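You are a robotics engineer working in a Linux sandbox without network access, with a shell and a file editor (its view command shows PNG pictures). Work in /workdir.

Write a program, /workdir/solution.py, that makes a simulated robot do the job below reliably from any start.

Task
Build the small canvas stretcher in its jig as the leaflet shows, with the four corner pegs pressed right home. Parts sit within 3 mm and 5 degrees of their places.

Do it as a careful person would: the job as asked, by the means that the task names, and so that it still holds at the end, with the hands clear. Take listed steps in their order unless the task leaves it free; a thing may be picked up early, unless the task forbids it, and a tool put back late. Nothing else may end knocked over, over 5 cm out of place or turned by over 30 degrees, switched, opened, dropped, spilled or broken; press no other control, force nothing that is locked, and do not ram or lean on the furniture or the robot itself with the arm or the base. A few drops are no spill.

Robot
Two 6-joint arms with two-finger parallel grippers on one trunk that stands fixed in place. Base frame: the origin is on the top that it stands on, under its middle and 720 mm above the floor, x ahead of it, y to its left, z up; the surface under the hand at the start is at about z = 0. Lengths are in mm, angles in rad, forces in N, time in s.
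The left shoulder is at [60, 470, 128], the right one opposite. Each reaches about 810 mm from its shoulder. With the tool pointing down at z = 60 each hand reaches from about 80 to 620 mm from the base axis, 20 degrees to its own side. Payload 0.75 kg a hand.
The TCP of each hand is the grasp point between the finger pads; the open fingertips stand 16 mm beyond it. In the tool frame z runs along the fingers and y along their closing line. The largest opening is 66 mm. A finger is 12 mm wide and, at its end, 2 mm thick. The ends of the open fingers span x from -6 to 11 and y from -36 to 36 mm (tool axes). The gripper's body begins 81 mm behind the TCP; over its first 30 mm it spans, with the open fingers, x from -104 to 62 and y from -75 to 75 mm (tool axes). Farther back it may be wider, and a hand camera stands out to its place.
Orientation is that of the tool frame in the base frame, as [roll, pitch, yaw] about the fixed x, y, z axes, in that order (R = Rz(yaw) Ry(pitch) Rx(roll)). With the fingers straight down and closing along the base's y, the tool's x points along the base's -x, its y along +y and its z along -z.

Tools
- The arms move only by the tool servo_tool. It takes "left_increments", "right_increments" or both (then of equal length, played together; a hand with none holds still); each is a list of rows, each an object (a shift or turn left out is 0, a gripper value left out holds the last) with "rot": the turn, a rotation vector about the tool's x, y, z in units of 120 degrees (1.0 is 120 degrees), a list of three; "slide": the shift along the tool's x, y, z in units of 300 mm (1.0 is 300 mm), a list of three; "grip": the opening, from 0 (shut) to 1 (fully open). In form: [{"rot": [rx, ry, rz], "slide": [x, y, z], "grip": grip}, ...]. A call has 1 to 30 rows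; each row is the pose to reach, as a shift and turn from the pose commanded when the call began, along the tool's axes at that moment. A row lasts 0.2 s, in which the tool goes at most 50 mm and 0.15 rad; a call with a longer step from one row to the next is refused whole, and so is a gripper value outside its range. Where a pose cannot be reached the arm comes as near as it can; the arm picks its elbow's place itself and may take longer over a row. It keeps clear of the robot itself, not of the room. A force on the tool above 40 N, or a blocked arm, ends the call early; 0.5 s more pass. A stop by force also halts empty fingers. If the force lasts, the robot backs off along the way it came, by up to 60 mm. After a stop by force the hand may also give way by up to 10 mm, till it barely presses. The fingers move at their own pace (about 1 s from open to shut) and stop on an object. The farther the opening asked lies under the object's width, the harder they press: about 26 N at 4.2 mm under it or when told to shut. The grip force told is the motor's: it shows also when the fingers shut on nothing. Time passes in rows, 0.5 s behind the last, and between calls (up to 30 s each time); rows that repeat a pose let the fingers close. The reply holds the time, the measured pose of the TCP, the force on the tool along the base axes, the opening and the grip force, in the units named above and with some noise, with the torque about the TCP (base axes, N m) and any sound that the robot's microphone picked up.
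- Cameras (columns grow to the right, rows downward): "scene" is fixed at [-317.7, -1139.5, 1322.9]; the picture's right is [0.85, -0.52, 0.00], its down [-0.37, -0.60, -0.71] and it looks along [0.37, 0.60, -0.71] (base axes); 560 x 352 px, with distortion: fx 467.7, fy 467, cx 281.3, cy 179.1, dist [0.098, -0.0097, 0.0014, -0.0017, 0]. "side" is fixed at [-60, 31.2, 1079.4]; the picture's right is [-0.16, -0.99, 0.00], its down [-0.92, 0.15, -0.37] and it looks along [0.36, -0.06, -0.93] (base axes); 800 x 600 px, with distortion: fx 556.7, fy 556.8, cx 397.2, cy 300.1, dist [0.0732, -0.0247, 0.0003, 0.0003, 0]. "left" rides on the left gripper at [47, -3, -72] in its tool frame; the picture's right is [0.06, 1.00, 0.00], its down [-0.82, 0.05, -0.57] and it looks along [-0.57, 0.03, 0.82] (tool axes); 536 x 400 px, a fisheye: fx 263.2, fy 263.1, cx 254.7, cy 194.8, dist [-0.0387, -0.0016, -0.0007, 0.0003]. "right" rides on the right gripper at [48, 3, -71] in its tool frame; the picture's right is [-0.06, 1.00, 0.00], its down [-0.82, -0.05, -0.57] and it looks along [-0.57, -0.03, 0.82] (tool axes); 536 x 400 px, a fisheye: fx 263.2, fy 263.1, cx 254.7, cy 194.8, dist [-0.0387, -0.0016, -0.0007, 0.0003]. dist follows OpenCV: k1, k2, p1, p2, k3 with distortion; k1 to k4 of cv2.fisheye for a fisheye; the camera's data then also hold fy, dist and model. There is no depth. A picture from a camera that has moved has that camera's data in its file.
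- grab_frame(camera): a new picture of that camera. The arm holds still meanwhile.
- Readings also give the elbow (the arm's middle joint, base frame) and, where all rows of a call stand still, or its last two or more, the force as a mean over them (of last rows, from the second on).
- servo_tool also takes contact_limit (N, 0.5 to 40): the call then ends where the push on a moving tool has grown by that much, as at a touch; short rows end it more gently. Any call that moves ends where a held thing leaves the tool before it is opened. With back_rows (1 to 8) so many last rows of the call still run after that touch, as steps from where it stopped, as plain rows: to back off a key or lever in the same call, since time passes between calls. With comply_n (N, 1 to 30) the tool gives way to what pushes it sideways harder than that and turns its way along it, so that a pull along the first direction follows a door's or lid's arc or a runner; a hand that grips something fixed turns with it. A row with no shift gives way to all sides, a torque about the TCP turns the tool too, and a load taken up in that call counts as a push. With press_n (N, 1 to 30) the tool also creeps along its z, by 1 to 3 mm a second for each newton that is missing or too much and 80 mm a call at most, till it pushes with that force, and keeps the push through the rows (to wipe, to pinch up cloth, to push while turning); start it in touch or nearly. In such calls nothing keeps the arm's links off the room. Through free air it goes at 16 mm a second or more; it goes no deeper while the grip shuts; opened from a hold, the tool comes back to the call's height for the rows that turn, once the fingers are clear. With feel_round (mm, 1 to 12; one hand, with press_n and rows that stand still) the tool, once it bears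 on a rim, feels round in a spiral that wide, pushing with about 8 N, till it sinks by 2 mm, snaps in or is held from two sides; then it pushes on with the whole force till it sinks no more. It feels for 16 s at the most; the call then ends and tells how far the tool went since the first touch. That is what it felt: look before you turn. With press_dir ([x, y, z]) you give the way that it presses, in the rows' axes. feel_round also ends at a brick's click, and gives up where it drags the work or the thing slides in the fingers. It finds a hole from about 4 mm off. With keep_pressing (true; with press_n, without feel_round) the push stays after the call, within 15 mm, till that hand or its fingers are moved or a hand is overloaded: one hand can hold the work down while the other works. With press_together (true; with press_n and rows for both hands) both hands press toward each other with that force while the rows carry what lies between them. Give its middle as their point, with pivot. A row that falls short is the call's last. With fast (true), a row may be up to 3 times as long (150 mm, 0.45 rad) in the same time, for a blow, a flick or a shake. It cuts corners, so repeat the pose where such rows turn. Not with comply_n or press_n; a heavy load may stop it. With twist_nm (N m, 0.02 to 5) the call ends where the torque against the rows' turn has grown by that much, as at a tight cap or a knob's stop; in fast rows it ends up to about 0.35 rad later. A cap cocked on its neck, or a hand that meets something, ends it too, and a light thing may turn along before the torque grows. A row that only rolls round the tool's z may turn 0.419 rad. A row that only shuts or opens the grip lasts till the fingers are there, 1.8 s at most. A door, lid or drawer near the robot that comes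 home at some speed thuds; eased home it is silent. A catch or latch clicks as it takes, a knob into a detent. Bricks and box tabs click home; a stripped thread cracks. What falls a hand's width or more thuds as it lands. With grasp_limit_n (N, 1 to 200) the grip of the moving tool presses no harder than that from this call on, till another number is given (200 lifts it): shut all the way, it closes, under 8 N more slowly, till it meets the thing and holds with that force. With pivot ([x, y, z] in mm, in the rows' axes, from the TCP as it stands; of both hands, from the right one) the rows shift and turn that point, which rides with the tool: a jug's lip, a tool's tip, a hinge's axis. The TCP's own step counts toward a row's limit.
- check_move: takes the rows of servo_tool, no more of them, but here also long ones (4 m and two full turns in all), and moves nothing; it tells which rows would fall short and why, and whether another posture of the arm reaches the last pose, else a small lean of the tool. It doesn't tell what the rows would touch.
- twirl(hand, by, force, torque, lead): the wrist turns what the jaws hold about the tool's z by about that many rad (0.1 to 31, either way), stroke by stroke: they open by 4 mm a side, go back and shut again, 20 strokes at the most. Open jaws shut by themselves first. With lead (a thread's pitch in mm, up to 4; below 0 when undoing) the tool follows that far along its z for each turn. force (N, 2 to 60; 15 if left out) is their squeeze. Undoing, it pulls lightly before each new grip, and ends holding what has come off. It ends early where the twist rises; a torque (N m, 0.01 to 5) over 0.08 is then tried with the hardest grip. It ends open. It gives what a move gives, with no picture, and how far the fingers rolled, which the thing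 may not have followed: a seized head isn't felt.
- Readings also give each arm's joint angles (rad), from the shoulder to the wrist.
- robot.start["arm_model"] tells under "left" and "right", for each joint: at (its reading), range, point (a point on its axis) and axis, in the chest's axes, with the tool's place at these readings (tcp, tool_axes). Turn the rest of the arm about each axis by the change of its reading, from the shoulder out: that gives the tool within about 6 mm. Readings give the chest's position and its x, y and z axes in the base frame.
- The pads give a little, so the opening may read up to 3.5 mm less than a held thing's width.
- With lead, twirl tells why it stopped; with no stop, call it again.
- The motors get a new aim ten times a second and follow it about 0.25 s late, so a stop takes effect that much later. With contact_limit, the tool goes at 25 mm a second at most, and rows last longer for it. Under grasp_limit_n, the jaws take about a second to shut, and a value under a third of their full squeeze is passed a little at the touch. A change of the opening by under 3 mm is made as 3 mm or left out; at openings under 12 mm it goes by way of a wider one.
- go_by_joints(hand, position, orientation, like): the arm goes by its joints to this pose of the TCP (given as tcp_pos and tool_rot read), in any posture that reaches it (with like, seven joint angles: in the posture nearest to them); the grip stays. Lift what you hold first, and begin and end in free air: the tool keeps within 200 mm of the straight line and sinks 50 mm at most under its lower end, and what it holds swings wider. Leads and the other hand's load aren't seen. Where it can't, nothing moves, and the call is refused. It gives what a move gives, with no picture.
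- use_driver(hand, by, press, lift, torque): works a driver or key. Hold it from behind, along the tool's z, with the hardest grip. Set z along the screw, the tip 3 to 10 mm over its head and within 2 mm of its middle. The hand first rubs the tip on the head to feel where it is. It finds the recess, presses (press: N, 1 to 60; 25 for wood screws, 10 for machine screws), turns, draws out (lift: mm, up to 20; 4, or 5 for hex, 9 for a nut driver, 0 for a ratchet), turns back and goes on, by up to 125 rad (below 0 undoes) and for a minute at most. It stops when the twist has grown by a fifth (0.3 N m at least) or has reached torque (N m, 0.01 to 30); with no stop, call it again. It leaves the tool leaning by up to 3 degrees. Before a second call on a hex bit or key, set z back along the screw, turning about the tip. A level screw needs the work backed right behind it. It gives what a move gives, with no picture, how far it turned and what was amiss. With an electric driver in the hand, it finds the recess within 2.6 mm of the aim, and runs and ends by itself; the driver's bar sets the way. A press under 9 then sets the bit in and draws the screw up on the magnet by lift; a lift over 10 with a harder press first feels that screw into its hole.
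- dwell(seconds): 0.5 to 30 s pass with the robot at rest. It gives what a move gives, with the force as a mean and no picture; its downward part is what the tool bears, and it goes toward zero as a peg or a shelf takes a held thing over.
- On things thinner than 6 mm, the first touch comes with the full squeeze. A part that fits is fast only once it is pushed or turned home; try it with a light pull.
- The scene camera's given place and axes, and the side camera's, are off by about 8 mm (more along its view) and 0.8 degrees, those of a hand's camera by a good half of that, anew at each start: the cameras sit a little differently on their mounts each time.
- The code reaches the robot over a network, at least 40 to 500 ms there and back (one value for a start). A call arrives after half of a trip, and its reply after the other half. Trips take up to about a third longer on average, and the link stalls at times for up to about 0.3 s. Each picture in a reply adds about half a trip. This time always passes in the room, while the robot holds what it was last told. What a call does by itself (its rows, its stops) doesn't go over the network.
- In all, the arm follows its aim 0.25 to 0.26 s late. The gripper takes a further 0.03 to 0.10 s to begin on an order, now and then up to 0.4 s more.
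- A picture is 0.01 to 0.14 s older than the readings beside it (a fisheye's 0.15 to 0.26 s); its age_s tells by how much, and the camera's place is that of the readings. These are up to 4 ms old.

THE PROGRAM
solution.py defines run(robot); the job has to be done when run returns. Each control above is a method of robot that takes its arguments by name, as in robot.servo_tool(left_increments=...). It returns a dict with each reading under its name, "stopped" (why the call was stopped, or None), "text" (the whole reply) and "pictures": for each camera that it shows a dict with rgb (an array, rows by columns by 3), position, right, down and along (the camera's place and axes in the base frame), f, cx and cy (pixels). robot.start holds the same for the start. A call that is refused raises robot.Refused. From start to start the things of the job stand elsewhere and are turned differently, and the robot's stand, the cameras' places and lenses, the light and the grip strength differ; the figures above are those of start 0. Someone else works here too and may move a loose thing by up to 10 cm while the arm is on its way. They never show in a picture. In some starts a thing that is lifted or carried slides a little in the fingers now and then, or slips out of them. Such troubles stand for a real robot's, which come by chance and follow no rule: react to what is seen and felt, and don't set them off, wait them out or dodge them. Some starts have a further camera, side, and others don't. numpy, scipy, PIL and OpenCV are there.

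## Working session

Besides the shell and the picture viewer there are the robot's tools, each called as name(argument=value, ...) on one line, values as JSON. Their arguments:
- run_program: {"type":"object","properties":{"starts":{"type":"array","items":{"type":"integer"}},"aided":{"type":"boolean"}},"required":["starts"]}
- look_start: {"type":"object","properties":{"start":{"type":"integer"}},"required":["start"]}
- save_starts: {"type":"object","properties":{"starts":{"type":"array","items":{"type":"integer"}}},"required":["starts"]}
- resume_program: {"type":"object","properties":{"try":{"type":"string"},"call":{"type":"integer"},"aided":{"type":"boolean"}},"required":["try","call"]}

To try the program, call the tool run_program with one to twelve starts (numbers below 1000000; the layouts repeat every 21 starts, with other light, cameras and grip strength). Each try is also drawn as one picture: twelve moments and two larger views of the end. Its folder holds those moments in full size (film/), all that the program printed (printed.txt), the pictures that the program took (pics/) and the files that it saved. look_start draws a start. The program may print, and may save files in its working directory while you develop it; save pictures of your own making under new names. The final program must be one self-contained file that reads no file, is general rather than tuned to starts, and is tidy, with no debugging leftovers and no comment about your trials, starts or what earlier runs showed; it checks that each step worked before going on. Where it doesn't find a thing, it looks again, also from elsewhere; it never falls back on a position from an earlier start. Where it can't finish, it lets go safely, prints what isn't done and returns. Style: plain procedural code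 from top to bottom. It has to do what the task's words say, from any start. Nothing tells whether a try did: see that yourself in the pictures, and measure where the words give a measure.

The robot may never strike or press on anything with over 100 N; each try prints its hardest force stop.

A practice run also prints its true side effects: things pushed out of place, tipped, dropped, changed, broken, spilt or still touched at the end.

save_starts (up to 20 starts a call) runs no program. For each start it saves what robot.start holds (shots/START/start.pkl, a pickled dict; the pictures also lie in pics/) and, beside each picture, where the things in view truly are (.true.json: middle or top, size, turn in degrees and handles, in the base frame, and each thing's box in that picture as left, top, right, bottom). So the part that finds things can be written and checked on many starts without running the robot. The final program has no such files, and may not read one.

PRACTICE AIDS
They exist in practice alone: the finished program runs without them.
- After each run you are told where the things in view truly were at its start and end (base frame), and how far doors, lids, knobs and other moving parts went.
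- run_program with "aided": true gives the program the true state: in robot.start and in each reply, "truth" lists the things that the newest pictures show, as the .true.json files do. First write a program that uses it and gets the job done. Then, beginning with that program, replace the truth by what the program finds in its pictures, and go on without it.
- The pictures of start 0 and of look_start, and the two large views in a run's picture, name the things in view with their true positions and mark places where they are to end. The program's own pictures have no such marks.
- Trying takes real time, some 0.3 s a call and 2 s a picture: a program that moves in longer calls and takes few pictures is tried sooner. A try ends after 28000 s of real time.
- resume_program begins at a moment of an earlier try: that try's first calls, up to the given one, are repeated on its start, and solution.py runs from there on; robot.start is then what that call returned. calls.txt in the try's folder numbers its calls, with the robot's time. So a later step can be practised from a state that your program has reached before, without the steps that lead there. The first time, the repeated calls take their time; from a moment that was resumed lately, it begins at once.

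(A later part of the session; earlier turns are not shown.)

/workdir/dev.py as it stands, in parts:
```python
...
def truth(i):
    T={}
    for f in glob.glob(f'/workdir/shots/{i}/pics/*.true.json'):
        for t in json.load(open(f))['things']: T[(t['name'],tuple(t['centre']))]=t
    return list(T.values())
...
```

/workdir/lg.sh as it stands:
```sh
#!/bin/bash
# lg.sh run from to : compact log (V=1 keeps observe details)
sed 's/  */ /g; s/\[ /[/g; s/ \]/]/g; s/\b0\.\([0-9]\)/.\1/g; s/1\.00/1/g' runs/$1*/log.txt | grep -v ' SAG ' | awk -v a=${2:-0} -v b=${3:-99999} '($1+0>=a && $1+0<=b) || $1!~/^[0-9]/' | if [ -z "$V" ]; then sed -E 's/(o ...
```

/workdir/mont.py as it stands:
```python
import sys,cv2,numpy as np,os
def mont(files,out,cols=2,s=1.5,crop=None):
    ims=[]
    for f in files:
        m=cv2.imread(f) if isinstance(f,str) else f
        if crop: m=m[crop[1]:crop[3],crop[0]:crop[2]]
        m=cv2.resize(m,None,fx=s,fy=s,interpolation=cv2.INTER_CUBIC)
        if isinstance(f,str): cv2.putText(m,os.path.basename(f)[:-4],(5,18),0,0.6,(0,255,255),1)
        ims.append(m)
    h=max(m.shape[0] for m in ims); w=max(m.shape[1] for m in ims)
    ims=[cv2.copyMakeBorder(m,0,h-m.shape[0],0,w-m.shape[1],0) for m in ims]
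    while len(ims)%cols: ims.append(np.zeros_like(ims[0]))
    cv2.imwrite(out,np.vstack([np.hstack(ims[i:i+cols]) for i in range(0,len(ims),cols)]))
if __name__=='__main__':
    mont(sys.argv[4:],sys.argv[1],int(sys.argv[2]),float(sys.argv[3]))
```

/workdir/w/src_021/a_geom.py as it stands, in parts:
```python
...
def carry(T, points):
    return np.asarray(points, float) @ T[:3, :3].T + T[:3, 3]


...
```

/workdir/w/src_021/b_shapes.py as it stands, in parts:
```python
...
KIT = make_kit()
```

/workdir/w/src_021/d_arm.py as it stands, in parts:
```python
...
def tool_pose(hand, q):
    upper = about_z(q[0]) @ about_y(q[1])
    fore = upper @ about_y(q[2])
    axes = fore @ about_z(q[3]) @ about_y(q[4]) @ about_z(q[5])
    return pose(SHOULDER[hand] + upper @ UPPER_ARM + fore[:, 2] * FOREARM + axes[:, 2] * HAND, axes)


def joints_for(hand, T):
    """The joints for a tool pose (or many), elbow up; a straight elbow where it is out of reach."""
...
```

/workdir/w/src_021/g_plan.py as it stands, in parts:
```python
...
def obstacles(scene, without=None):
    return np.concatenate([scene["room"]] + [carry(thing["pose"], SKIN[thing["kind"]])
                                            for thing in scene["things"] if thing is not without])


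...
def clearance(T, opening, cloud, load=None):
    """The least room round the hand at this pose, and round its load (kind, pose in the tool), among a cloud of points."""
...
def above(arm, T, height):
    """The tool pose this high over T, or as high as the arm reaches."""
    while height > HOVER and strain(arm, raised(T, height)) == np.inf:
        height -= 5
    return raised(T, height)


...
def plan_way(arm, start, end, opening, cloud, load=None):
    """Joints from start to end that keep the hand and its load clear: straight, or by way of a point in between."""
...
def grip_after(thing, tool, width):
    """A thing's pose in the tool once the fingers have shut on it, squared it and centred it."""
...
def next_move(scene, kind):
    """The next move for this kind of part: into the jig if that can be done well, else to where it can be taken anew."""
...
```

```bash
cd /workdir; sed 's/  */ /g' runs/023_start1/log.txt | grep -E "TEXT" | sed -n '1,3p' | cut -c1-900; sed 's/  */ /g' runs/023_start1/log.txt | grep -E "TEXT" | cut -c1-130 | tail -22;  sed 's/  */ /g' runs/023_start1/log.txt | grep -vE "TEXT|CHECK" | cut -c1-220 | tail -32
```

```text
929 1846 TEXT time_s: 1845.6 | left_tcp_pos: [336.2, 471.4, 246.9] | left_tool_rot: [3.118, 0.028, -3.091] | left_ft_force: [-0.3, 0.7, -0.1] | left_wrist_torque: [0.01, -0.04, -0.05] | left_opening: 66.0 | left_grip_force: 0.1 | left_joint angles: [0.012, -0.29, 0.0, 1.815, -0.024, 1.592, 0.061] | left_elbow: [30.9, 469.9, 433.0] | right_tcp_pos: [65.1, -313.7, 79.4] | right_tool_rot: [-2.944, -0.332, 3.141] | right_ft_force: [-1.0, 0.7, 0.8] | right_wrist_torque: [0.03, 0.02, 0.0] | right_opening: 66.0 | right_grip_force: 0.2 | right_joint angles: [1.232, -0.335, 0.0, 2.494, 0.248, 1.295, 1.093] | right_elbow: [46.1,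 -509.9, 430.9] | right joints allow a turn about the tool's z of: [1.92, -4.014] | chest position: [-0.1, -0.0, 127.9] | ches
930 1849 TEXT time_s: 1848.8 | left_tcp_pos: [336.2, 471.4, 246.9] | left_tool_rot: [3.118, 0.028, -3.091] | left_ft_force: [-0.1, -0.7, -0.5] | left_wrist_torque: [-0.03, 0.0, 0.03] | left_opening: 66.0 | left_grip_force: 0.0 | left_joint angles: [0.012, -0.29, 0.0, 1.815, -0.024, 1.592, 0.061] | left_elbow: [30.9, 469.9, 433.0] | right_tcp_pos: [64.7, -315.6, 79.3] | right_tool_rot: [-2.93, -0.331, 3.133] | right_ft_force: [0.5, 2.0, -0.6] | right_wrist_torque: [-0.07, 0.03, -0.01] | right_opening: 66.0 | right_grip_force: 0.1 | right_joint angles: [1.23, -0.333, 0.0, 2.494, 0.246, 1.304, 1.1] | right_elbow: [46.0, -509.0, 431.1] | right joints allow a turn about the tool's z of: [1.92, -4.014] | chest position: [-0.1, -0.0, 127.9] | chest 
932 1851 TEXT time_s: 1850.8 | left_tcp_pos: [336.2, 471.4, 246.9] | left_tool_rot: [3.118, 0.028, -3.091] | left_ft_force: [-0.3, -1.0, 0.5] | left_wrist_torque: [0.01, 0.03, 0.05] | left_opening: 66.0 | left_grip_force: 0.0 | left_joint angles: [0.012, -0.29, 0.0, 1.815, -0.024, 1.592, 0.061] | left_elbow: [30.9, 469.9, 433.0] | right_tcp_pos: [63.7, -316.4, 60.0] | right_tool_rot: [-2.925, -0.333, 3.124] | right_ft_force: [0.2, 0.1, 2.9] | right_wrist_torque: [-0.08, -0.02, -0.03] | right_opening: 42.0 | right_grip_force: 0.0 | right_joint angles: [1.234, -0.283, 0.0, 2.532, 0.255, 1.222, 1.086] | right_elbow: [50.9, -494.8, 433.0] | right hand out of reach, approached as far as the arm can: row 4 (row 4: the arm would meet the robot's
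929 1846 TEXT time_s: 1845.6 | left_tcp_pos: [336.2, 471.4, 246.9] | left_tool_rot: [3.118, 0.028, -3.091] | left_ft_force: [-0.3,
930 1849 TEXT time_s: 1848.8 | left_tcp_pos: [336.2, 471.4, 246.9] | left_tool_rot: [3.118, 0.028, -3.091] | left_ft_force: [-0.1,
932 1851 TEXT time_s: 1850.8 | left_tcp_pos: [336.2, 471.4, 246.9] | left_tool_rot: [3.118, 0.028, -3.091] | left_ft_force: [-0.3,
933 1854 TEXT time_s: 1853.9 | left_tcp_pos: [336.2, 471.4, 246.9] | left_tool_rot: [3.118, 0.028, -3.091] | left_ft_force: [-0.5,
934 1857 TEXT time_s: 1857.1 | left_tcp_pos: [336.2, 471.4, 246.9] | left_tool_rot: [3.118, 0.028, -3.091] | left_ft_force: [-0.4,
935 1860 TEXT time_s: 1859.5 | left_tcp_pos: [336.2, 471.4, 246.9] | left_tool_rot: [3.118, 0.028, -3.091] | left_ft_force: [0.8, 
936 1861 TEXT time_s: 1861.0 | left_tcp_pos: [336.2, 471.4, 246.9] | left_tool_rot: [3.118, 0.028, -3.091] | left_ft_force: [0.2, 
937 1862 TEXT time_s: 1862.5 | left_tcp_pos: [336.2, 471.4, 246.9] | left_tool_rot: [3.118, 0.028, -3.091] | left_ft_force: [0.3, 
938 1865 TEXT time_s: 1865.2 | left_tcp_pos: [336.2, 471.4, 246.9] | left_tool_rot: [3.118, 0.028, -3.091] | left_ft_force: [0.2, 
939 1868 TEXT time_s: 1867.8 | left_tcp_pos: [336.2, 471.4, 246.9] | left_tool_rot: [3.118, 0.028, -3.091] | left_ft_force: [0.1, 
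942 1876 TEXT time_s: 1875.6 | left_tcp_pos: [336.2, 471.4, 246.9] | left_tool_rot: [3.118, 0.028, -3.091] | left_ft_force: [0.3, 
943 1880 TEXT time_s: 1879.5 | left_tcp_pos: [336.2, 471.4, 246.9] | left_tool_rot: [3.118, 0.028, -3.091] | left_ft_force: [-0.6,
945 1882 TEXT time_s: 1882.4 | left_tcp_pos: [336.2, 471.4, 246.9] | left_tool_rot: [3.118, 0.028, -3.091] | left_ft_force: [-1.3,
946 1886 TEXT time_s: 1885.5 | left_tcp_pos: [336.2, 471.4, 246.9] | left_tool_rot: [3.118, 0.028, -3.091] | left_ft_force: [-1.0,
927 0 MOVE brace right [ 55.35 -312.63 -0.02] [252.06 106.18 30. ] True 22 19 4.77
929 1846 DIFF [ 1.23 -0.34 2.49 0.25 1.3 1.1 ] [ -0.49 -14.61 -4.55 0.37 -2.25 -5.59] [-1. 0.7 0.8]
930 1849 DIFF [ 1.23 -0.34 2.49 0.25 1.3 1.1 ] [ 2.02 -12.61 -3.91 -3.48 5.09 4.76] [ 0.5 2. -0.6]
930 1849 SAG right [ 1.23 -0.32 2.51 0.27 1.26 1.07] [ 2.31 5.46 4.67 -2.75 6.12 4.69] 2.97
931 1849 observe brace br:103/1.00/1.00 cam [ 0.65 0.71 -1.51 -0.01 0.19 0.09] thing [ 1.86 1.18 -0.05 -0. -0. -0.09] #1
932 1851 DIFF [ 1.23 -0.24 2.56 0.27 1.15 1.06] [ -1.79 -46.72 -32.06 -10.13 66.17 27.41] [0.2 0.1 2.9]
933 1854 DIFF [ 1.23 -0.24 2.56 0.27 1.15 1.06] [ 8.98 -39.75 -20.88 -4.84 64.8 22.51] [-0.6 0.7 -1.6]
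933 1854 SAG right [ 1.24 -0.24 2.57 0.29 1.13 1.03] [ 10.88 -31.77 -15.43 -6.89 69.9 26.25] 13.63
934 1857 DIFF [ 1.23 -0.21 2.58 0.27 1.1 1.04] [ -0.32 -10.85 0.83 -1.89 11.49 1.22] [ 0.3 -0.5 -0.9]
934 1857 SAG right [ 1.24 -0.24 2.57 0.29 1.13 1.03] [ 8.76 -34.67 -10.42 -7.81 68.43 22.97] 2.68
935 1860 DIFF [ 1.23 -0.12 2.61 0.29 0.98 1. ] [-0.75 -9.83 2.35 -6.34 5.93 0.97] [-0.3 1.6 -2.2]
935 1860 at grasp [ 0.5 -1.47 1.31] [-0.3 1.6 -2.2]
936 1861 DIFF [ 1.23 -0.11 2.61 0.29 0.98 1. ] [ -0.83 -19.61 2.27 -8.12 5.63 0.12] [-0.6 -1.5 1.1]
937 1862 DIFF [ 1.23 -0.11 2.61 0.29 0.98 1. ] [ 0.56 -18.77 1.15 -9.51 5.83 5.37] [-0.5 -1.3 3.1]
937 1862 closed [ 0.87 -1.38 1.2 ] [-0.5 -1.3 3.1] 23.60
938 1865 DIFF [ 1.23 -0.21 2.57 0.27 1.09 1.04] [ 0.31 -13.69 -2.75 -1.39 1.24 -2.15] [ 0.5 -0.2 1.2]
939 1868 DIFF [ 1.23 -0.38 2.43 0.25 1.39 1.13] [ 0.29 8.93 -15.5 2.44 -3.57 -4.42] [-1.2 -0.4 0. ]
939 1868 lifted [-1.2 -0.4 0. ] 23.20
940 1868 observe brace br:144/0.92/0.94 cam [0. 0. 0. 0. 0. 0.] thing [-0.06 -0.21 -0.27 -0.75 0.77 -1.51] #2
943 1880 DIFF [ 1.29 0.73 0.91 -0.18 1.19 -2.62] [ -2.87 54.94 -18.06 15.24 -14.03 -35.93] [-1.8 -6. -1.1]
944 1880 observe brace br:109/0.92/0.90 ji:101/0.75/0.87 lo:95/0.74/0.60 cr:83/0.98/0.50 sh:25/1.00/1.00 cam [ 0.34 -0.23 1.29 -0.19 0.02 0.12] thing [-0.61 -0.49 -1.5 -0.89 0.29 -1.66] #3
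944 1880 line up 0 [-1.14 2.78 0. -4.12 1.14 1.71] height 32.43 goal [ 0.17 -0.03 -0.02]
945 1882 DIFF [ 1.29 0.73 1.04 -0.18 1.03 -2.6 ] [ 0.57 40.79 -7.95 14.56 -27.95 -31.72] [-0.1 5.4 4.6]
946 1886 DIFF [ 1.29 0.73 1.04 -0.18 1.03 -2.6 ] [ -1.43 43.68 -12.35 14.23 -23.89 -32.72] [0.6 1.8 2. ]
946 1886 SAG right [ 1.3 0.7 1.03 -0.16 1.07 -2.61] [ 7.39 11.18 -22.94 6.79 42.24 -10. ] 21.44
946 1886 SETBACK the right arm is held up
946 1886 [ 0.14 -0.21 0.34 1.49 -1.87 -1.82] [-0.01 0.07 0.08 0.01 0.07 0.09]
```

```bash
cd /workdir; W=150 ./lg.sh 021_start6 540 620; W=150 ./lg.sh 021_start6 865 895; grep -h CHECK runs/021_start*/log.txt | cut -d' ' -f3- | cut -c1-200 | sed 's/[0-9.]\+ mm/X mm/g' | sort | uniq -c | sort -rn | head -12
```

```text
540 906 lifted [-1.3 1.3 -.5] 29.40
541 906 observe cross cr:134/1/1 thing [.93 -.41 2.43 -.15 .07 -.45] #89
544 910 observe cross cr:131/.82/.79 thing [-.79 -.4 .33 .31 -.2 -.62] #90
544 910 line up 0 [-5.53 2.34 0. 5.9 2.59 -.23] height 54.50
547 916 observe cross cr:130/.88/1 thing [.8 -.29 .19 .21 -.1 -.51] #91
547 916 line up 1 [-.87 .23 0. 0. .33 .3] height 14.19
550 921 observe cross cr:132/.86/1 thing [.98 -.17 -.05 .31 -.11 -.46] #92
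550 921 line up 2 [1.42 -.14 0. .03 -.41 .1] height 5.30
552 924 observe cross cr:130/.86/1 thing [.53 -.25 .16 .34 -.16 -.59] #93
552 924 line up 3 [-1.29 -1.01 0. -.12 .22 .02] height 5.31
554 928 observe cross cr:130/.88/1 thing [.53 .01 -.13 .39 -.15 -.29] #94
554 928 line up 4 [-.07 .8 0. .36 -.2 .04] height 4.50
555 931 poke [.49 .05 14.54 .23 -.26 .08] [.3 -1.6 1.8]
556 935 wiggle [-1.6 -.09 6.41 .23 .46 .01] [-1. 2.3 1.3]
557 940 wiggle [-.08 -1.27 4.63 -.4 -.07 -.11] [-.9 1.1 7.8]
558 944 wiggle [.43 -1.38 4.53 -.4 -.07 -.12] [-.3 1.4 11.3]
559 949 wiggle [1.08 -1.3 4.67 -.51 -.19 -.11] [1.9 -1.5 11.9]
560 949 observe cross cr:122/.94/1 thing [1.07 .47 -1.36 .2 2.53 .3] #95
560 949 seated? [1.64 -.91 3.43 -.71 2.48 .46]
564 954 LOAD SEARCH .78 .78 [-1.21 -.08 .31 .04 -.08 -.07]
564 954 observe cross cr:126/.77/.86 thing [-.95 -.13 -.56 .1 -.15 -.12] #96
564 954 line up 0 [-5.74 2.26 0. 5.63 3.22 -.52] height 60.58
567 962 observe cross cr:130/.87/.92 thing [.83 -.04 -.89 .03 .07 .04] #97
567 962 line up 1 [1.64 .94 0. -.1 .23 .3] height 18.58
570 967 observe cross cr:128/.88/1 thing [.06 -.07 -1.14 .07 -.05 .01] #98
570 967 line up 2 [-.81 .7 0. .32 -.04 .08] height 9.17
571 971 poke [-.54 -.3 11.74 .38 .13 .07] [-1.1 4.6 -.5]
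572 975 wiggle [-.39 -1.04 4.82 -.02 .16 -.11] [-2.6 4.1 1.9]
573 980 wiggle [.44 -1.5 5.06 -.54 -.14 -.17] [-.8 1.9 9.7]
574 984 wiggle [1.46 -1.08 -.86 -.31 -.14 -.13] [-1.3 2.9 3.1]
575 984 observe cross cr:116/1/1 thing [2.45 .71 -1.92 .01 .33 .82] #99
575 984 seated? [3.88 -.35 -1.65 -.37 .23 .68]
579 990 LOAD SEARCH .74 .74 [-1.53 -.06 .41 .03 -.13 -.05]
579 990 observe cross cr:129/.73/.86 thing [-.56 -.21 -.59 .12 -.11 -.11] #100
579 990 line up 0 [-5.5 1.36 0. 5.43 2.94 -.83] height 60.78
582 998 observe cross cr:128/.88/1 thing [-.31 -.12 -.92 .08 -.22 -.05] #101
582 998 line up 1 [1. .23 0. -.16 -.13 .01] height 18.00
585 1003 observe cross cr:127/.88/1 thing [.64 .29 -1.43 .08 -.13 .17] #102
585 1003 line up 2 [.23 .01 0. -.15 .03 .34] height 6.21
586 1006 poke [.81 -1.35 15.54 -.33 -.16 .28] [-.6 2.3 2.4]
587 1011 wiggle [-2.04 .12 5.63 .29 .55 -.16] [-2.6 6.5 -1.1]
588 1015 wiggle [-.42 -1.19 4.93 -.33 .04 -.04] [-1. 3.9 8.9]
589 1020 wiggle [.31 -1.38 4.74 -.22 -.08 -.15] [-4.1 7.1 6.6]
590 1025 wiggle [.85 -1.35 4.69 -.46 -.14 -.15] [-.2 1.4 9.5]
591 1025 observe cross cr:115/.97/1 thing [1.75 .63 -2.56 .01 2.56 .67] #103
591 1025 seated? [1.99 -1.05 3.55 -.52 2.55 .34]
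592 1028 SETBACK the cross bar does not go in
597 1034 MOVE cross left [335.01 -8.15 126.49] [331.77 -3.03 12.] True 3 5 1.44
601 1043 observe cross cr:129/.98/1 thing [-1.18 -1.29 -.74 -.16 2.46 .22] #104
601 1043 line up 0 [.14 3.77 0. 4.68 3.95 -.64] height 61.83
604 1049 observe cross cr:127/.98/1 thing [-1.39 -1.47 -1.32 -.21 2.56 .19] #105
604 1049 line up 1 [.06 -.42 0. -.08 -.24 -.16] height 18.47
607 1054 observe cross cr:127/.91/1 thing [-1.31 -1.16 -1.52 -.15 2.52 .22] #106
607 1054 line up 2 [-.4 -.38 0. -.19 -.02 .12] height 6.79
608 1057 poke [-.86 .14 13.28 .35 .22 .04] [-4.7 7.4 -1.]
609 1062 wiggle [-1.97 .72 4.22 .52 .61 -.09] [-4.6 7. -1.2]
610 1066 wiggle [-.73 -.39 -.27 .13 .25 -.04] [-4.8 7.5 2.]
611 1066 observe cross cr:114/1/1 thing [-.69 -1.26 -2.54 -.33 2.61 .23] #107
611 1066 seated? [1.37 .3 -1.26 -.31 -.16 -.04]
617 1075 observe cross cr:139/1/1 thing [-.11 -.19 -.03 0. .27 -0.] #108
617 1075 seated? [1.27 .1 -1.29 -.31 .11 -.04]
865 1529 MOVE peg right [536.92 -364.92 4.99] [180. 236.97 18.] False 32 60 6.41
870 1546 observe peg pe:58/.67/.82 thing [-0. .42 .75 -.16 -0. -0.] #147
873 1554 at grasp [-.74 .72 -.19] [1.4 -.2 -.2]
874 1555 closed [-.55 1.11 .29] [-1.2 1.2 0.] 8.00
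876 1560 lifted [.1 -.9 -.8] 8.00
877 1560 LOAD SEARCH .72 .81 [1.04 -.62 .29 -1.45 7.95 -.02]
877 1560 observe peg pe:39/.97/.95 thing [-1.82 -.47 1.33 .49 -.2 .3] #148
881 1572 observe peg pe:38/.89/.82 thing [-1.12 1.35 4.64 -.16 -.48 .18] #149
884 1578 observe peg pe:38/.92/.86 thing [-1.01 3.06 5.91 -.44 -.62 .04] #150
887 1583 observe peg pe:37/.89/.81 thing [-1.61 2.89 6.19 -.57 -.73 -.06] #151
888 1586 set down [.25 -2.73 -.74 -1.01 .07 -.15] [.1 -4.2 1.2]
894 1594 observe peg pe:56/.71/.36 thing [-2.28 -1.76 .04 -0. 0. 0.] #152
894 1594 SETBACK the corner peg did not stay where it was put
      8 CHECK right hand would fall short: row 12 (row 12: the arm would meet the robot's body; short by X mm and 0.0 rad; no clear posture reaches the last pose from here; it does with the tool turned by 
```

```bash
cd /workdir; cat > crop.py <<'E'
import sys,cv2,numpy as np
# crop.py out cols size scale files... (crop about the tips; or file@x,y)
out,cols,size,scale=sys.argv[1],int(sys.argv[2]),int(sys.argv[3]),float(sys.argv[4]); ims=[]
for f in sys.argv[5:]:
    c=(535,360)
    if '@' in f: f,c=f.split('@'); c=tuple(map(int,c.split(',')))
    m=cv2.imread(f); m=cv2.copyMakeBorder(m,size,size,size,size,cv2.BORDER_CONSTANT)[c[1]+size//2:c[1]+size//2+size,c[0]+size//2:c[0]+size//2+size]
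    m=cv2.resize(m,None,fx=scale,fy=scale,interpolation=cv2.INTER_CUBIC); cv2.putText(m,f.split('/')[-2][-6:]+' '+f.split('/')[-1][:-4],(4,14),0,0.5,(0,255,255)); ims.append(m)
while len(ims)%cols: ims.append(ims[0]*0)
cv2.imwrite(out,np.vstack([np.hstack(ims[i:i+cols]) for i in range(0,len(ims),cols)]))
E
for s in 0 3 6 7 9; do echo == $s; grep -B2 -E "SETBACK.*(not seen|lined up|not where|not stay|no clear)" runs/021_start$s/log.txt | grep -v SAG | sed 's/  */ /g' | sed -E 's/(observe [a-z]+ [^ ]+) .* (thing .*)/\1 \2/' | cut -c1-140 | grep -v '^--' | grep -v MOVE | head -24; done
```

```text
== 0
545 1029 LOAD SEARCH 0.22 0.22 [ 0.07 -0.48 -0.81 0.17 -0.08 0. ]
545 1029 observe peg pe:54/0.22/0.47 thing [ 0.18 -0.07 0.03 0.12 0.06 -0.01] #98
545 1029 SETBACK the corner peg is not seen in the fingers
553 1042 LOAD SEARCH 0.19 0.19 [ 0.04 -0.02 -0.06 -0. 0.04 -0. ]
553 1042 observe peg pe:53/0.19/0.41 thing [-0.42 0.35 0.36 -0.03 -0.13 -0.08] #99
553 1042 SETBACK the corner peg is not seen in the fingers
562 1063 LOAD SEARCH 0.20 0.20 [ 0.01 -0.11 0.05 0.01 0.07 -0. ]
562 1063 observe peg pe:54/0.20/0.33 thing [ 0.01 -0.04 0.01 0.01 0.07 -0. ] #100
562 1063 SETBACK the corner peg is not seen in the fingers
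571 1082 LOAD SEARCH 0.04 0.04 [-0.12 0.01 0.19 0. 0. 0. ]
571 1082 observe peg pe:51/0.04/0.14 thing [-0.02 0.01 0.03 0. 0. -0. ] #101
571 1082 SETBACK the corner peg is not seen in the fingers
709 1338 LOAD SEARCH 0.48 0.48 [-0.3 0.02 -0.34 -0.01 0.02 0. ]
709 1338 observe peg pe:33/0.48/0.56 thing [-0.04 0.01 0.02 -0. 0.04 0. ] #116
709 1338 SETBACK the corner peg is not seen in the fingers
== 3
264 485 SETBACK the cross bar has shifted too far in the fingers
269 492 SETBACK no clear way for the left arm
972 1836 observe brace br:95/0.98/0.98 thing [-0.08 0.03 0.1 -0.11 -0.34 -0.1 ] #186
972 1836 SETBACK the brace could not be lined up
== 6
220 362 observe short sh:187/0.14/0.05 thing [-0.02 4.32 -0. -0. 0. 1.08] #36
220 362 SETBACK a short bar is not where it was
823 1476 observe peg pe:58/0.57/0.79 thing [-0. 0.94 -1.47 -0.19 0. -0. ] #146
823 1476 SETBACK a corner peg is not where it was
888 1586 set down [ 0.25 -2.73 -0.74 -1.01 0.07 -0.15] [ 0.1 -4.2 1.2]
894 1594 observe peg pe:56/0.71/0.36 thing [-2.28 -1.76 0.04 -0. 0. 0. ] #152
894 1594 SETBACK the corner peg did not stay where it was put
== 7
80 129 observe long lo:221/0.57/0.22 thing [ 9.56 -7.33 -0. 0.01 -0. -0.27] #7
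80 129 SETBACK a long bar is not where it was
433 813 LOAD SEARCH 0.55 0.55 [-0.08 -0.07 0.38 -0.04 0.32 -0. ]
433 813 observe peg pe:21/0.57/0.61 thing [ 0.12 -0.04 0.07 0.01 0.29 -0. ] #59
433 813 SETBACK the corner peg is not seen in the fingers
562 1083 LOAD SEARCH 0.57 0.62 [ 0.1 0.38 -6.95 7.53 -1.22 0.01]
562 1083 observe peg pe:18/0.78/0.76 thing [ 0.06 1.06 -0.29 -0.15 0.18 -0.21] #85
562 1083 SETBACK the corner peg could not be lined up
== 9
859 1593 observe peg pe:7/0.86/0.88 thing [ 1.17 1.06 -0.45 0.1 -0.35 -0.25] #150
859 1593 SETBACK the corner peg is not seen in the fingers
```

```bash
cd /workdir; r=runs/021_start; python3 crop.py w/m.png 4 260 1.7 ${r}0/v098.jpg ${r}0/v101.jpg ${r}0/v116.jpg ${r}6/v146.jpg@535,440 ${r}6/v152.jpg@535,420 ${r}7/v059.jpg ${r}7/v085.jpg ${r}9/v150.jpg
```

```text
(no output)
```

View /workdir/w/m.png

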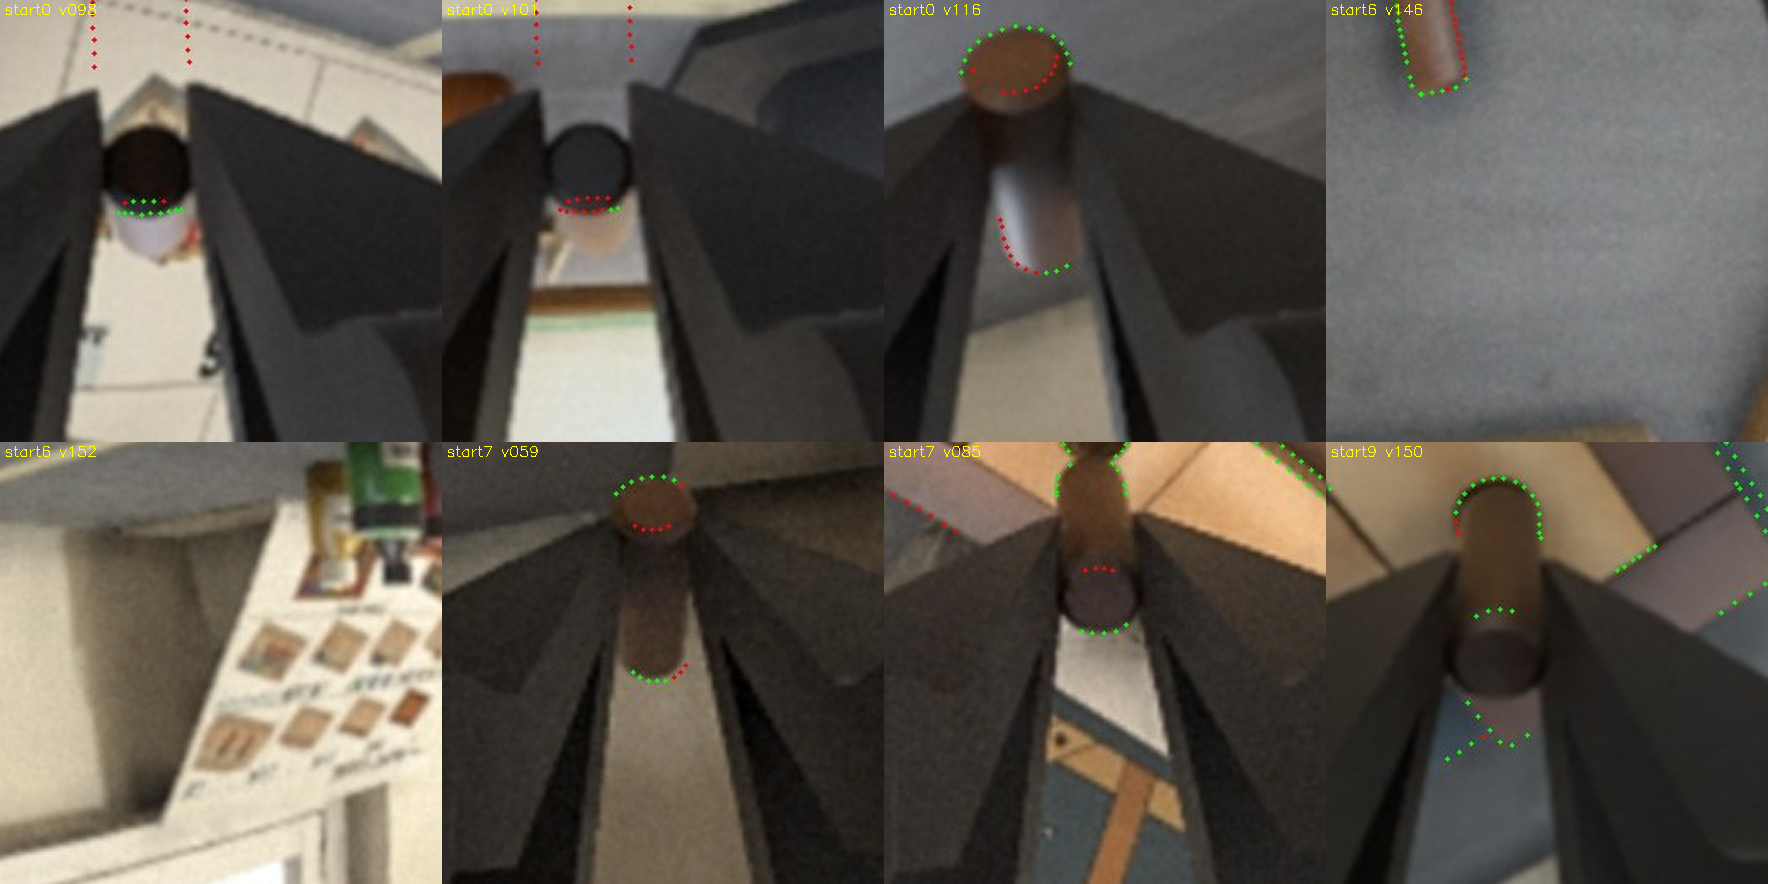

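```bash
cd /workdir; W=150 ./lg.sh 021_start0 528 625 | grep -v "observe.*#1[01][0-9]x"; r=runs/021_start; python3 crop.py w/m.png 3 420 1.3 ${r}0/v096.jpg ${r}0/v097.jpg ${r}0/v098.jpg
```

```text
528 982 MOVE peg right [605.68 -275.94 5.] [340. 191.84 18.] False 40 49 3.53
532 1000 observe peg pe:64/.95/.87 thing [-0. 1.43 2.67 -3.93 0. -0.] #96
536 1011 at grasp [-1.45 -.34 .85] [-5.2 -.2 .2]
538 1014 closed [-1.05 -.43 .46] [-5.1 .1 1.6] 8.60
540 1019 lifted [4.5 -.3 -.1] 8.60
541 1019 observe peg pe:51/.90/.81 thing [-2.46 .16 1.83 .01 -.11 -.18] #97
545 1029 LOAD SEARCH .22 .22 [.07 -.48 -.81 .17 -.08 0.]
545 1029 observe peg pe:54/.22/.47 thing [.18 -.07 .03 .12 .06 -.01] #98
545 1029 SETBACK the corner peg is not seen in the fingers
550 1036 MOVE peg right [337.81 189.59 143.38] [220. 191.84 18.] False 49 50 2.33
553 1042 LOAD SEARCH .19 .19 [.04 -.02 -.06 -0. .04 -0.]
553 1042 observe peg pe:53/.19/.41 thing [-.42 .35 .36 -.03 -.13 -.08] #99
553 1042 SETBACK the corner peg is not seen in the fingers
558 1049 MOVE peg right [215.8 190.24 144.3] [540. -368.16 18.] False 48 50 2.37
562 1063 LOAD SEARCH .20 .20 [.01 -.11 .05 .01 .07 -0.]
562 1063 observe peg pe:54/.20/.33 thing [.01 -.04 .01 .01 .07 -0.] #100
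562 1063 SETBACK the corner peg is not seen in the fingers
567 1070 MOVE peg right [539.36 -366.01 154.95] [220. 231.84 18.] False 49 49 2.32
571 1082 LOAD SEARCH .04 .04 [-.12 .01 .19 0. 0. 0.]
571 1082 observe peg pe:51/.04/.14 thing [-.02 .01 .03 0. 0. -0.] #101
571 1082 SETBACK the corner peg is not seen in the fingers
579 1099 set down [-3.25 -2.19 5.39 -1.37 .89 .07] [-3.2 -8.9 1.2]
580 1102 set down [-3.16 -3.46 -2.92 -2.12 .99 .09] [-1.9 -4.8 1.3]
581 1103 set down [-3.3 -4.04 -7.78 -2.43 1.04 .23] [-3. -7.6 1.]
582 1105 set down [-3.52 -4.02 -10.39 -2.52 .96 .51] [1.4 2.2 1.7]
583 1107 set down [-3.4 -4.17 -11.5 -2.62 .95 .42] [1.1 2.8 .4]
622 1160 peg 1 [396. 198.] .93
622 1160 stock [('peg', ([377., 188., 7.]))] -> [('peg', ([396., 198., 5.]))]
```

View /workdir/w/m.png

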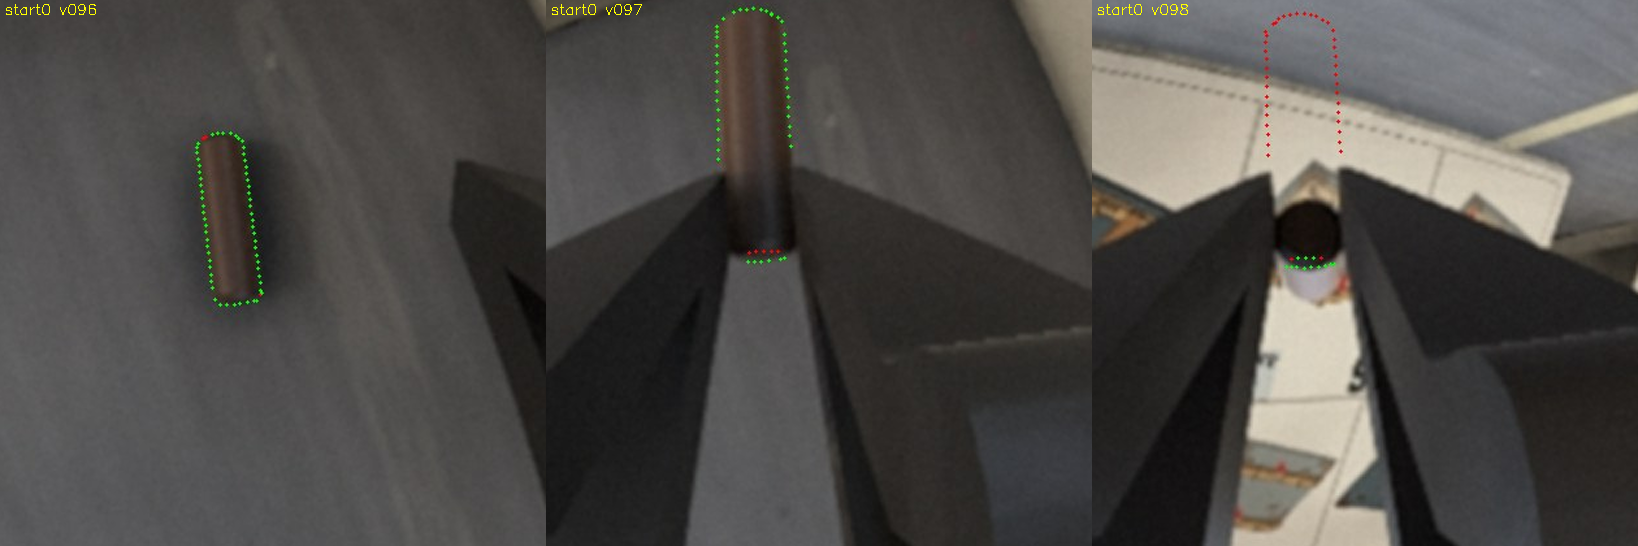

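```bash
cd /workdir; cat dev.py | head -40; ls runs/021_start0/s5*.pkl; sed -n '538,548p' runs/021_start0/calls.txt; ls runs/021_start0/pics | wc -l;  python3 - <<'E'
import pickle,numpy as np
from dev import *
c,s=pickle.load(open('runs/021_start0/s545.pkl','rb'))
print([ (t['kind'],t['pose'][:3,3].round().tolist()) for t in s['things']])
r=s['room']; print(r[:3], r[36*31-1])
E
cat shots/0/pics/000_side.true.json | python3 -c "
import json,sys
d=json.load(sys.stdin)
for t in (d if isinstance(d,list) else d.get('things',d)): 
    if 'leaf' in str(t): print(t)"
```

```text
import pickle,glob,json,sys,time,os
os.environ.setdefault('OMP_NUM_THREADS','1')
for f in sorted(glob.glob('/workdir/src/*.py')): exec(compile(open(f).read(),f,'exec'))
from mont import mont
np.set_printoptions(linewidth=200,suppress=True,precision=2)
D6=np.array([1,1,1,57.3,57.3,57.3])
TRUE_NAME={'long stretcher bar':'long','short stretcher bar':'short','cross bar':'cross','small mitred brace':'brace','corner peg':'peg','peg block':'block'}
def truth(i):
    T={}
    for f in glob.glob(f'/workdir/shots/{i}/pics/*.true.json'):
        for t in json.load(open(f))['things']: T[(t['name'],tuple(t['centre']))]=t
    return list(T.values())
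def draw(view,s=2):
    m=cv2.resize(view['rgb'][...,::-1].astype(np.uint8),None,fx=s,fy=s,interpolation=cv2.INTER_CUBIC); E=view.get('fit')
    if E:
      for p,ok in zip(E['pixel'],E['fitting']): cv2.circle(m,tuple(np.round((p+0.5)*s-0.5).astype(int).tolist()),1,(0,255,0) if ok else (0,0,255),-1)
    return m
LOG=print
runs/021_start0/s526.pkl
runs/021_start0/s545.pkl
runs/021_start0/s549.pkl
runs/021_start0/s553.pkl
runs/021_start0/s557.pkl
runs/021_start0/s562.pkl
runs/021_start0/s566.pkl
runs/021_start0/s571.pkl
538 1014.0 s servo_tool
539 1016.5 s servo_tool
540 1019.1 s servo_tool
541 1019.2 s grab_frame
542 1020.6 s check_move
543 1027.3 s servo_tool
544 1028.6 s servo_tool
545 1028.7 s grab_frame
546 1031.3 s servo_tool
547 1032.2 s go_by_joints
548 1035.0 s servo_tool
388
[('jig', [329.0, -48.0, 0.0]), ('brace', [233.0, -425.0, -0.0]), ('block', [436.0, -386.0, -0.0]), ('cross', [329.0, -48.0, 12.0]), ('brace', [302.0, -387.0, -0.0]), ('short', [329.0, -183.0, 12.0]), ('short', [328.0, 87.0, 12.0]), ('brace', [366.0, -404.0, -0.0]), ('brace', [86.0, -260.0, 0.0]), ('long', [224.0, -49.0, 12.0]), ('long', [434.0, -48.0, 12.0]), ('peg', [488.0, -279.0, 5.0]), ('peg', [223.0, 86.0, 30.0]), ('peg', [224.0, -184.0, 30.0]), ('peg', [341.0, 190.0, 85.0])]
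[[ 489.8  -185.      0.  ]
 [ 496.32 -185.      9.  ]
 [ 502.85 -185.     18.  ]] [685.55 245.   270.  ]
```

```bash
cd /workdir; python3 - <<'E'
import pickle,numpy as np
from dev import *
c,s=pickle.load(open('runs/021_start0/s526.pkl','rb'))
m=next_move(s,'peg'); arm=m['arm']; th=m['thing']
print(m['pick'].round(2), m['put'].round(2))
grip=grip_after(th,m['pick'],10); print(grip.round(2))
a=joints_for('right',above(arm,m['pick'],95)); b=joints_for('right',above(arm,m['put'],70))
cloud=obstacles(s,th)
p=next(plan_way(arm,a,b,10,cloud,('peg',grip)))
tree=cKDTree(cloud)
for q in [a]+p:
    T=tool_pose('right',q); L=T@grip
    print(T[:3,3].round(), round(clearance(T,10,cloud,('peg',grip)),1), round(tree.query(carry(L,KIT['peg']['points']))[0].min(),1), L[:3,2].round(2))
for t in truth(0):
    if 'leaf' in t['name']: print(t)
E
```

```text
[[   0.24    0.95    0.2   598.9 ]
 [   0.73   -0.31    0.61 -296.48]
 [   0.64    0.     -0.77   14.36]
 [   0.      0.      0.      1.  ]] [[ -0.49  -0.64   0.59 332.83]
 [ -0.41   0.77   0.49 185.82]
 [ -0.77  -0.    -0.64  39.63]
 [  0.     0.     0.     1.  ]]
[[-0.64  0.    0.77 10.55]
 [-0.   -1.    0.    0.  ]
 [ 0.77 -0.    0.64 21.08]
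 [ 0.    0.    0.    1.  ]]
[ 599. -296.  109.] -0.2 68.1 [ 0.31  0.95 -0.  ]
[ 593. -286.  114.] 1.3 61.7 [ 0.26  0.97 -0.01]
[ 587. -275.  118.] 2.4 50.7 [ 0.2   0.98 -0.02]
[ 580. -265.  122.] 7.7 40.4 [ 0.15  0.99 -0.04]
[ 573. -254.  126.] 6.6 30.2 [ 0.09  0.99 -0.05]
[ 567. -245.  130.] 6.8 21.0 [ 0.04  1.   -0.07]
[ 560. -235.  134.] 2.4 16.0 [-0.02  1.   -0.08]
[ 552. -226.  138.] 4.3 19.4 [-0.07  0.99 -0.1 ]
[ 545. -217.  142.] 7.7 28.7 [-0.12  0.99 -0.12]
[ 537. -208.  146.] 9.9 37.7 [-0.17  0.98 -0.14]
[ 530. -200.  151.] 11.8 45.8 [-0.22  0.96 -0.16]
[ 522. -192.  155.] 13.7 53.1 [-0.27  0.95 -0.18]
[ 514. -184.  159.] 19.5 62.0 [-0.32  0.93 -0.2 ]
[ 506. -176.  163.] 23.3 70.6 [-0.37  0.9  -0.22]
[ 498. -169.  167.] 22.6 79.7 [-0.41  0.88 -0.24]
[ 490. -162.  171.] 24.5 88.7 [-0.45  0.85 -0.26]
[ 482. -155.  175.] 27.0 97.8 [-0.49  0.82 -0.28]
[ 473. -149.  179.] 28.6 107.1 [-0.53  0.79 -0.3 ]
[ 465. -143.  183.] 32.1 112.4 [-0.57  0.76 -0.33]
[ 456. -137.  188.] 36.3 115.6 [-0.6   0.72 -0.35]
[ 448. -131.  192.] 41.2 119.4 [-0.63  0.68 -0.37]
[ 439. -126.  196.] 45.9 123.9 [-0.66  0.65 -0.39]
[ 441. -120.  192.] 44.6 119.9 [-0.66  0.63 -0.42]
[ 442. -114.  188.] 44.2 116.4 [-0.66  0.61 -0.44]
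[ 443. -107.  184.] 45.4 113.4 [-0.66  0.59 -0.47]
[ 444. -101.  181.] 47.1 111.0 [-0.66  0.57 -0.49]
[445. -94. 177.] 46.5 109.1 [-0.66  0.55 -0.52]
[446. -87. 174.] 45.1 107.8 [-0.65  0.53 -0.54]
[447. -81. 171.] 49.2 107.1 [-0.65  0.51 -0.57]
[447. -74. 167.] 48.9 103.9 [-0.65  0.48 -0.59]
[448. -66. 164.] 48.9 100.2 [-0.64  0.46 -0.61]
[448. -59. 161.] 54.2 96.5 [-0.63  0.44 -0.64]
[448. -52. 158.] 54.3 93.0 [-0.63  0.42 -0.66]
[447. -44. 156.] 53.8 89.7 [-0.62  0.4  -0.68]
[447. -37. 153.] 53.2 83.5 [-0.61  0.38 -0.7 ]
[446. -29. 150.] 50.5 77.3 [-0.6   0.36 -0.72]
[445. -22. 148.] 48.5 71.4 [-0.58  0.33 -0.74]
[444. -14. 145.] 46.4 65.9 [-0.57  0.31 -0.76]
[443.  -6. 143.] 45.9 61.1 [-0.56  0.29 -0.78]
[441.   2. 141.] 44.6 56.9 [-0.54  0.27 -0.8 ]
[440.  10. 139.] 41.0 53.5 [-0.52  0.25 -0.81]
[438.  19. 137.] 37.5 51.0 [-0.51  0.23 -0.83]
[435.  27. 135.] 34.2 49.2 [-0.49  0.21 -0.85]
[433.  35. 133.] 31.2 48.6 [-0.47  0.19 -0.86]
[430.  43. 131.] 30.1 49.4 [-0.45  0.18 -0.88]
[427.  52. 129.] 36.7 51.6 [-0.43  0.16 -0.89]
[423.  60. 127.] 37.6 55.2 [-0.4   0.14 -0.9 ]
[419.  69. 126.] 36.5 53.7 [-0.38  0.13 -0.92]
[415.  77. 124.] 37.6 49.4 [-0.36  0.11 -0.93]
[411.  86. 123.] 36.2 46.1 [-0.33  0.1  -0.94]
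[406.  94. 122.] 36.5 44.0 [-0.31  0.08 -0.95]
[401. 103. 120.] 35.9 43.3 [-0.28  0.07 -0.96]
[396. 111. 119.] 34.1 44.2 [-0.26  0.06 -0.96]
[390. 120. 118.] 31.5 46.8 [-0.23  0.05 -0.97]
[384. 128. 117.] 31.7 50.8 [-0.2   0.04 -0.98]
[378. 137. 116.] 39.9 56.0 [-0.17  0.03 -0.98]
[371. 145. 114.] 42.8 62.3 [-0.15  0.02 -0.99]
[364. 154. 113.] 43.3 68.5 [-0.12  0.02 -0.99]
[357. 162. 112.] 43.3 74.5 [-0.09  0.01 -1.  ]
[349. 170. 111.] 48.1 79.2 [-0.06  0.01 -1.  ]
[341. 178. 111.] 46.7 84.3 [-0.03  0.   -1.  ]
[333. 186. 110.] 45.7 89.7 [-0. -0. -1.]
```

```bash
cd /workdir; python3 - <<'E'
from dev import *
for i in range(21):
    if os.path.exists(f'shots/{i}'):
        T=truth(i); print(i,[(t['name'],t['centre'],t.get('size')) for t in T if 'leaf' in t['name'] or 'jig' in t['name']])
E
for s in 0 1 3 6 7 9; do grep " found " runs/021_start$s/log.txt | sed 's/.*)\] //' | cut -c1-150; done; cat runs/021_start0/printed.txt | head -30
```

```text
0 []
1 [('leaflet', [597.0, 1.0, 133.0], [420.0, 193.0, 265.0])]
2 []
3 []
4 []
5 []
6 []
7 []
8 []
9 []
10 [('leaflet', [600.0, 10.0, 133.0], [420.0, 193.0, 265.0])]
11 []
12 []
13 []
14 []
15 []
16 [('leaflet', [592.0, 8.0, 133.0], [420.0, 193.0, 265.0])]
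17 [('leaflet', [596.0, 0.0, 133.0], [420.0, 193.0, 265.0])]
18 [('leaflet', [595.0, 95.0, 133.0], [420.0, 193.0, 265.0])]
19 [('leaflet', [596.0, -100.0, 133.0], [420.0, 193.0, 265.0])]
78.16 [([ 0.84, -0.31,  0.32, -0.63,  0.97, -8.08]), ([ 0.63,  0.38, -0.25, -1.09, -0.47,  0.06])]
3.63 [([ 0.86, -0.7 ,  0.78, -1.56,  0.27,  3.57]), ([ 0.14, -0.21,  0.34,  1.49, -1.87, -1.82])]
-18.26 [([ 0.76, -0.63,  0.44, -1.76, -1.4 , -1.12]), ([-0.04, -0.21,  0.24,  0.56, -1.93,  0.21])]
-0.97 [([ 0.84, -0.27,  0.37, -3.22, -1.55,  0.1 ]), ([ 0.13, -0.1 ,  0.66, -1.39, -1.03, -1.26])]
967 1703 SETBACK no way was found to take a corner peg
1005 1753 SETBACK no way was found to take a corner peg
1043 1801 SETBACK no way was found to take a corner peg
1081 1850 SETBACK no way was found to take a corner peg
1119 1899 SETBACK no way was found to take a corner peg
1157 1951 SETBACK no way was found to take a corner peg
1195 2003 SETBACK no way was found to take a corner peg
1233 2054 SETBACK no way was found to take a corner peg
1271 2105 SETBACK no way was found to take a corner peg
1309 2156 SETBACK no way was found to take a corner peg
1347 2208 SETBACK no way was found to take a corner peg
1385 2260 SETBACK no way was found to take a corner peg
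1423 2311 SETBACK no way was found to take a corner peg
1461 2363 SETBACK no way was found to take a corner peg
1499 2416 SETBACK no way was found to take a corner peg
1537 2467 SETBACK no way was found to take a corner peg
1575 2520 SETBACK no way was found to take a corner peg
1613 2572 SETBACK no way was found to take a corner peg
-19.97 [([-0.44,  0.17, -0.21,  1.26,  0.12,  1.93]), ([ 1.71,  0.16, -0.07, -3.73, -1.48, -2.9 ])]
599 1156 SETBACK no way was found to take a corner peg
84.33 [([-0.18,  0.06, -0.26, -0.65, -0.8 ,  3.09]), ([-0.29, -0.17,  0.44, -0.01,  0.04,  0.46])]
Setback: the long bar has shifted too far in the fingers
Setback: the cross bar has shifted too far in the fingers
Setback: the cross bar has shifted too far in the fingers
Setback: the corner peg is not seen in the fingers
Setback: the corner peg is not seen in the fingers
Setback: the corner peg is not seen in the fingers
Setback: the corner peg is not seen in the fingers
Setback: the corner peg is not seen in the fingers
The stretcher is built.
```

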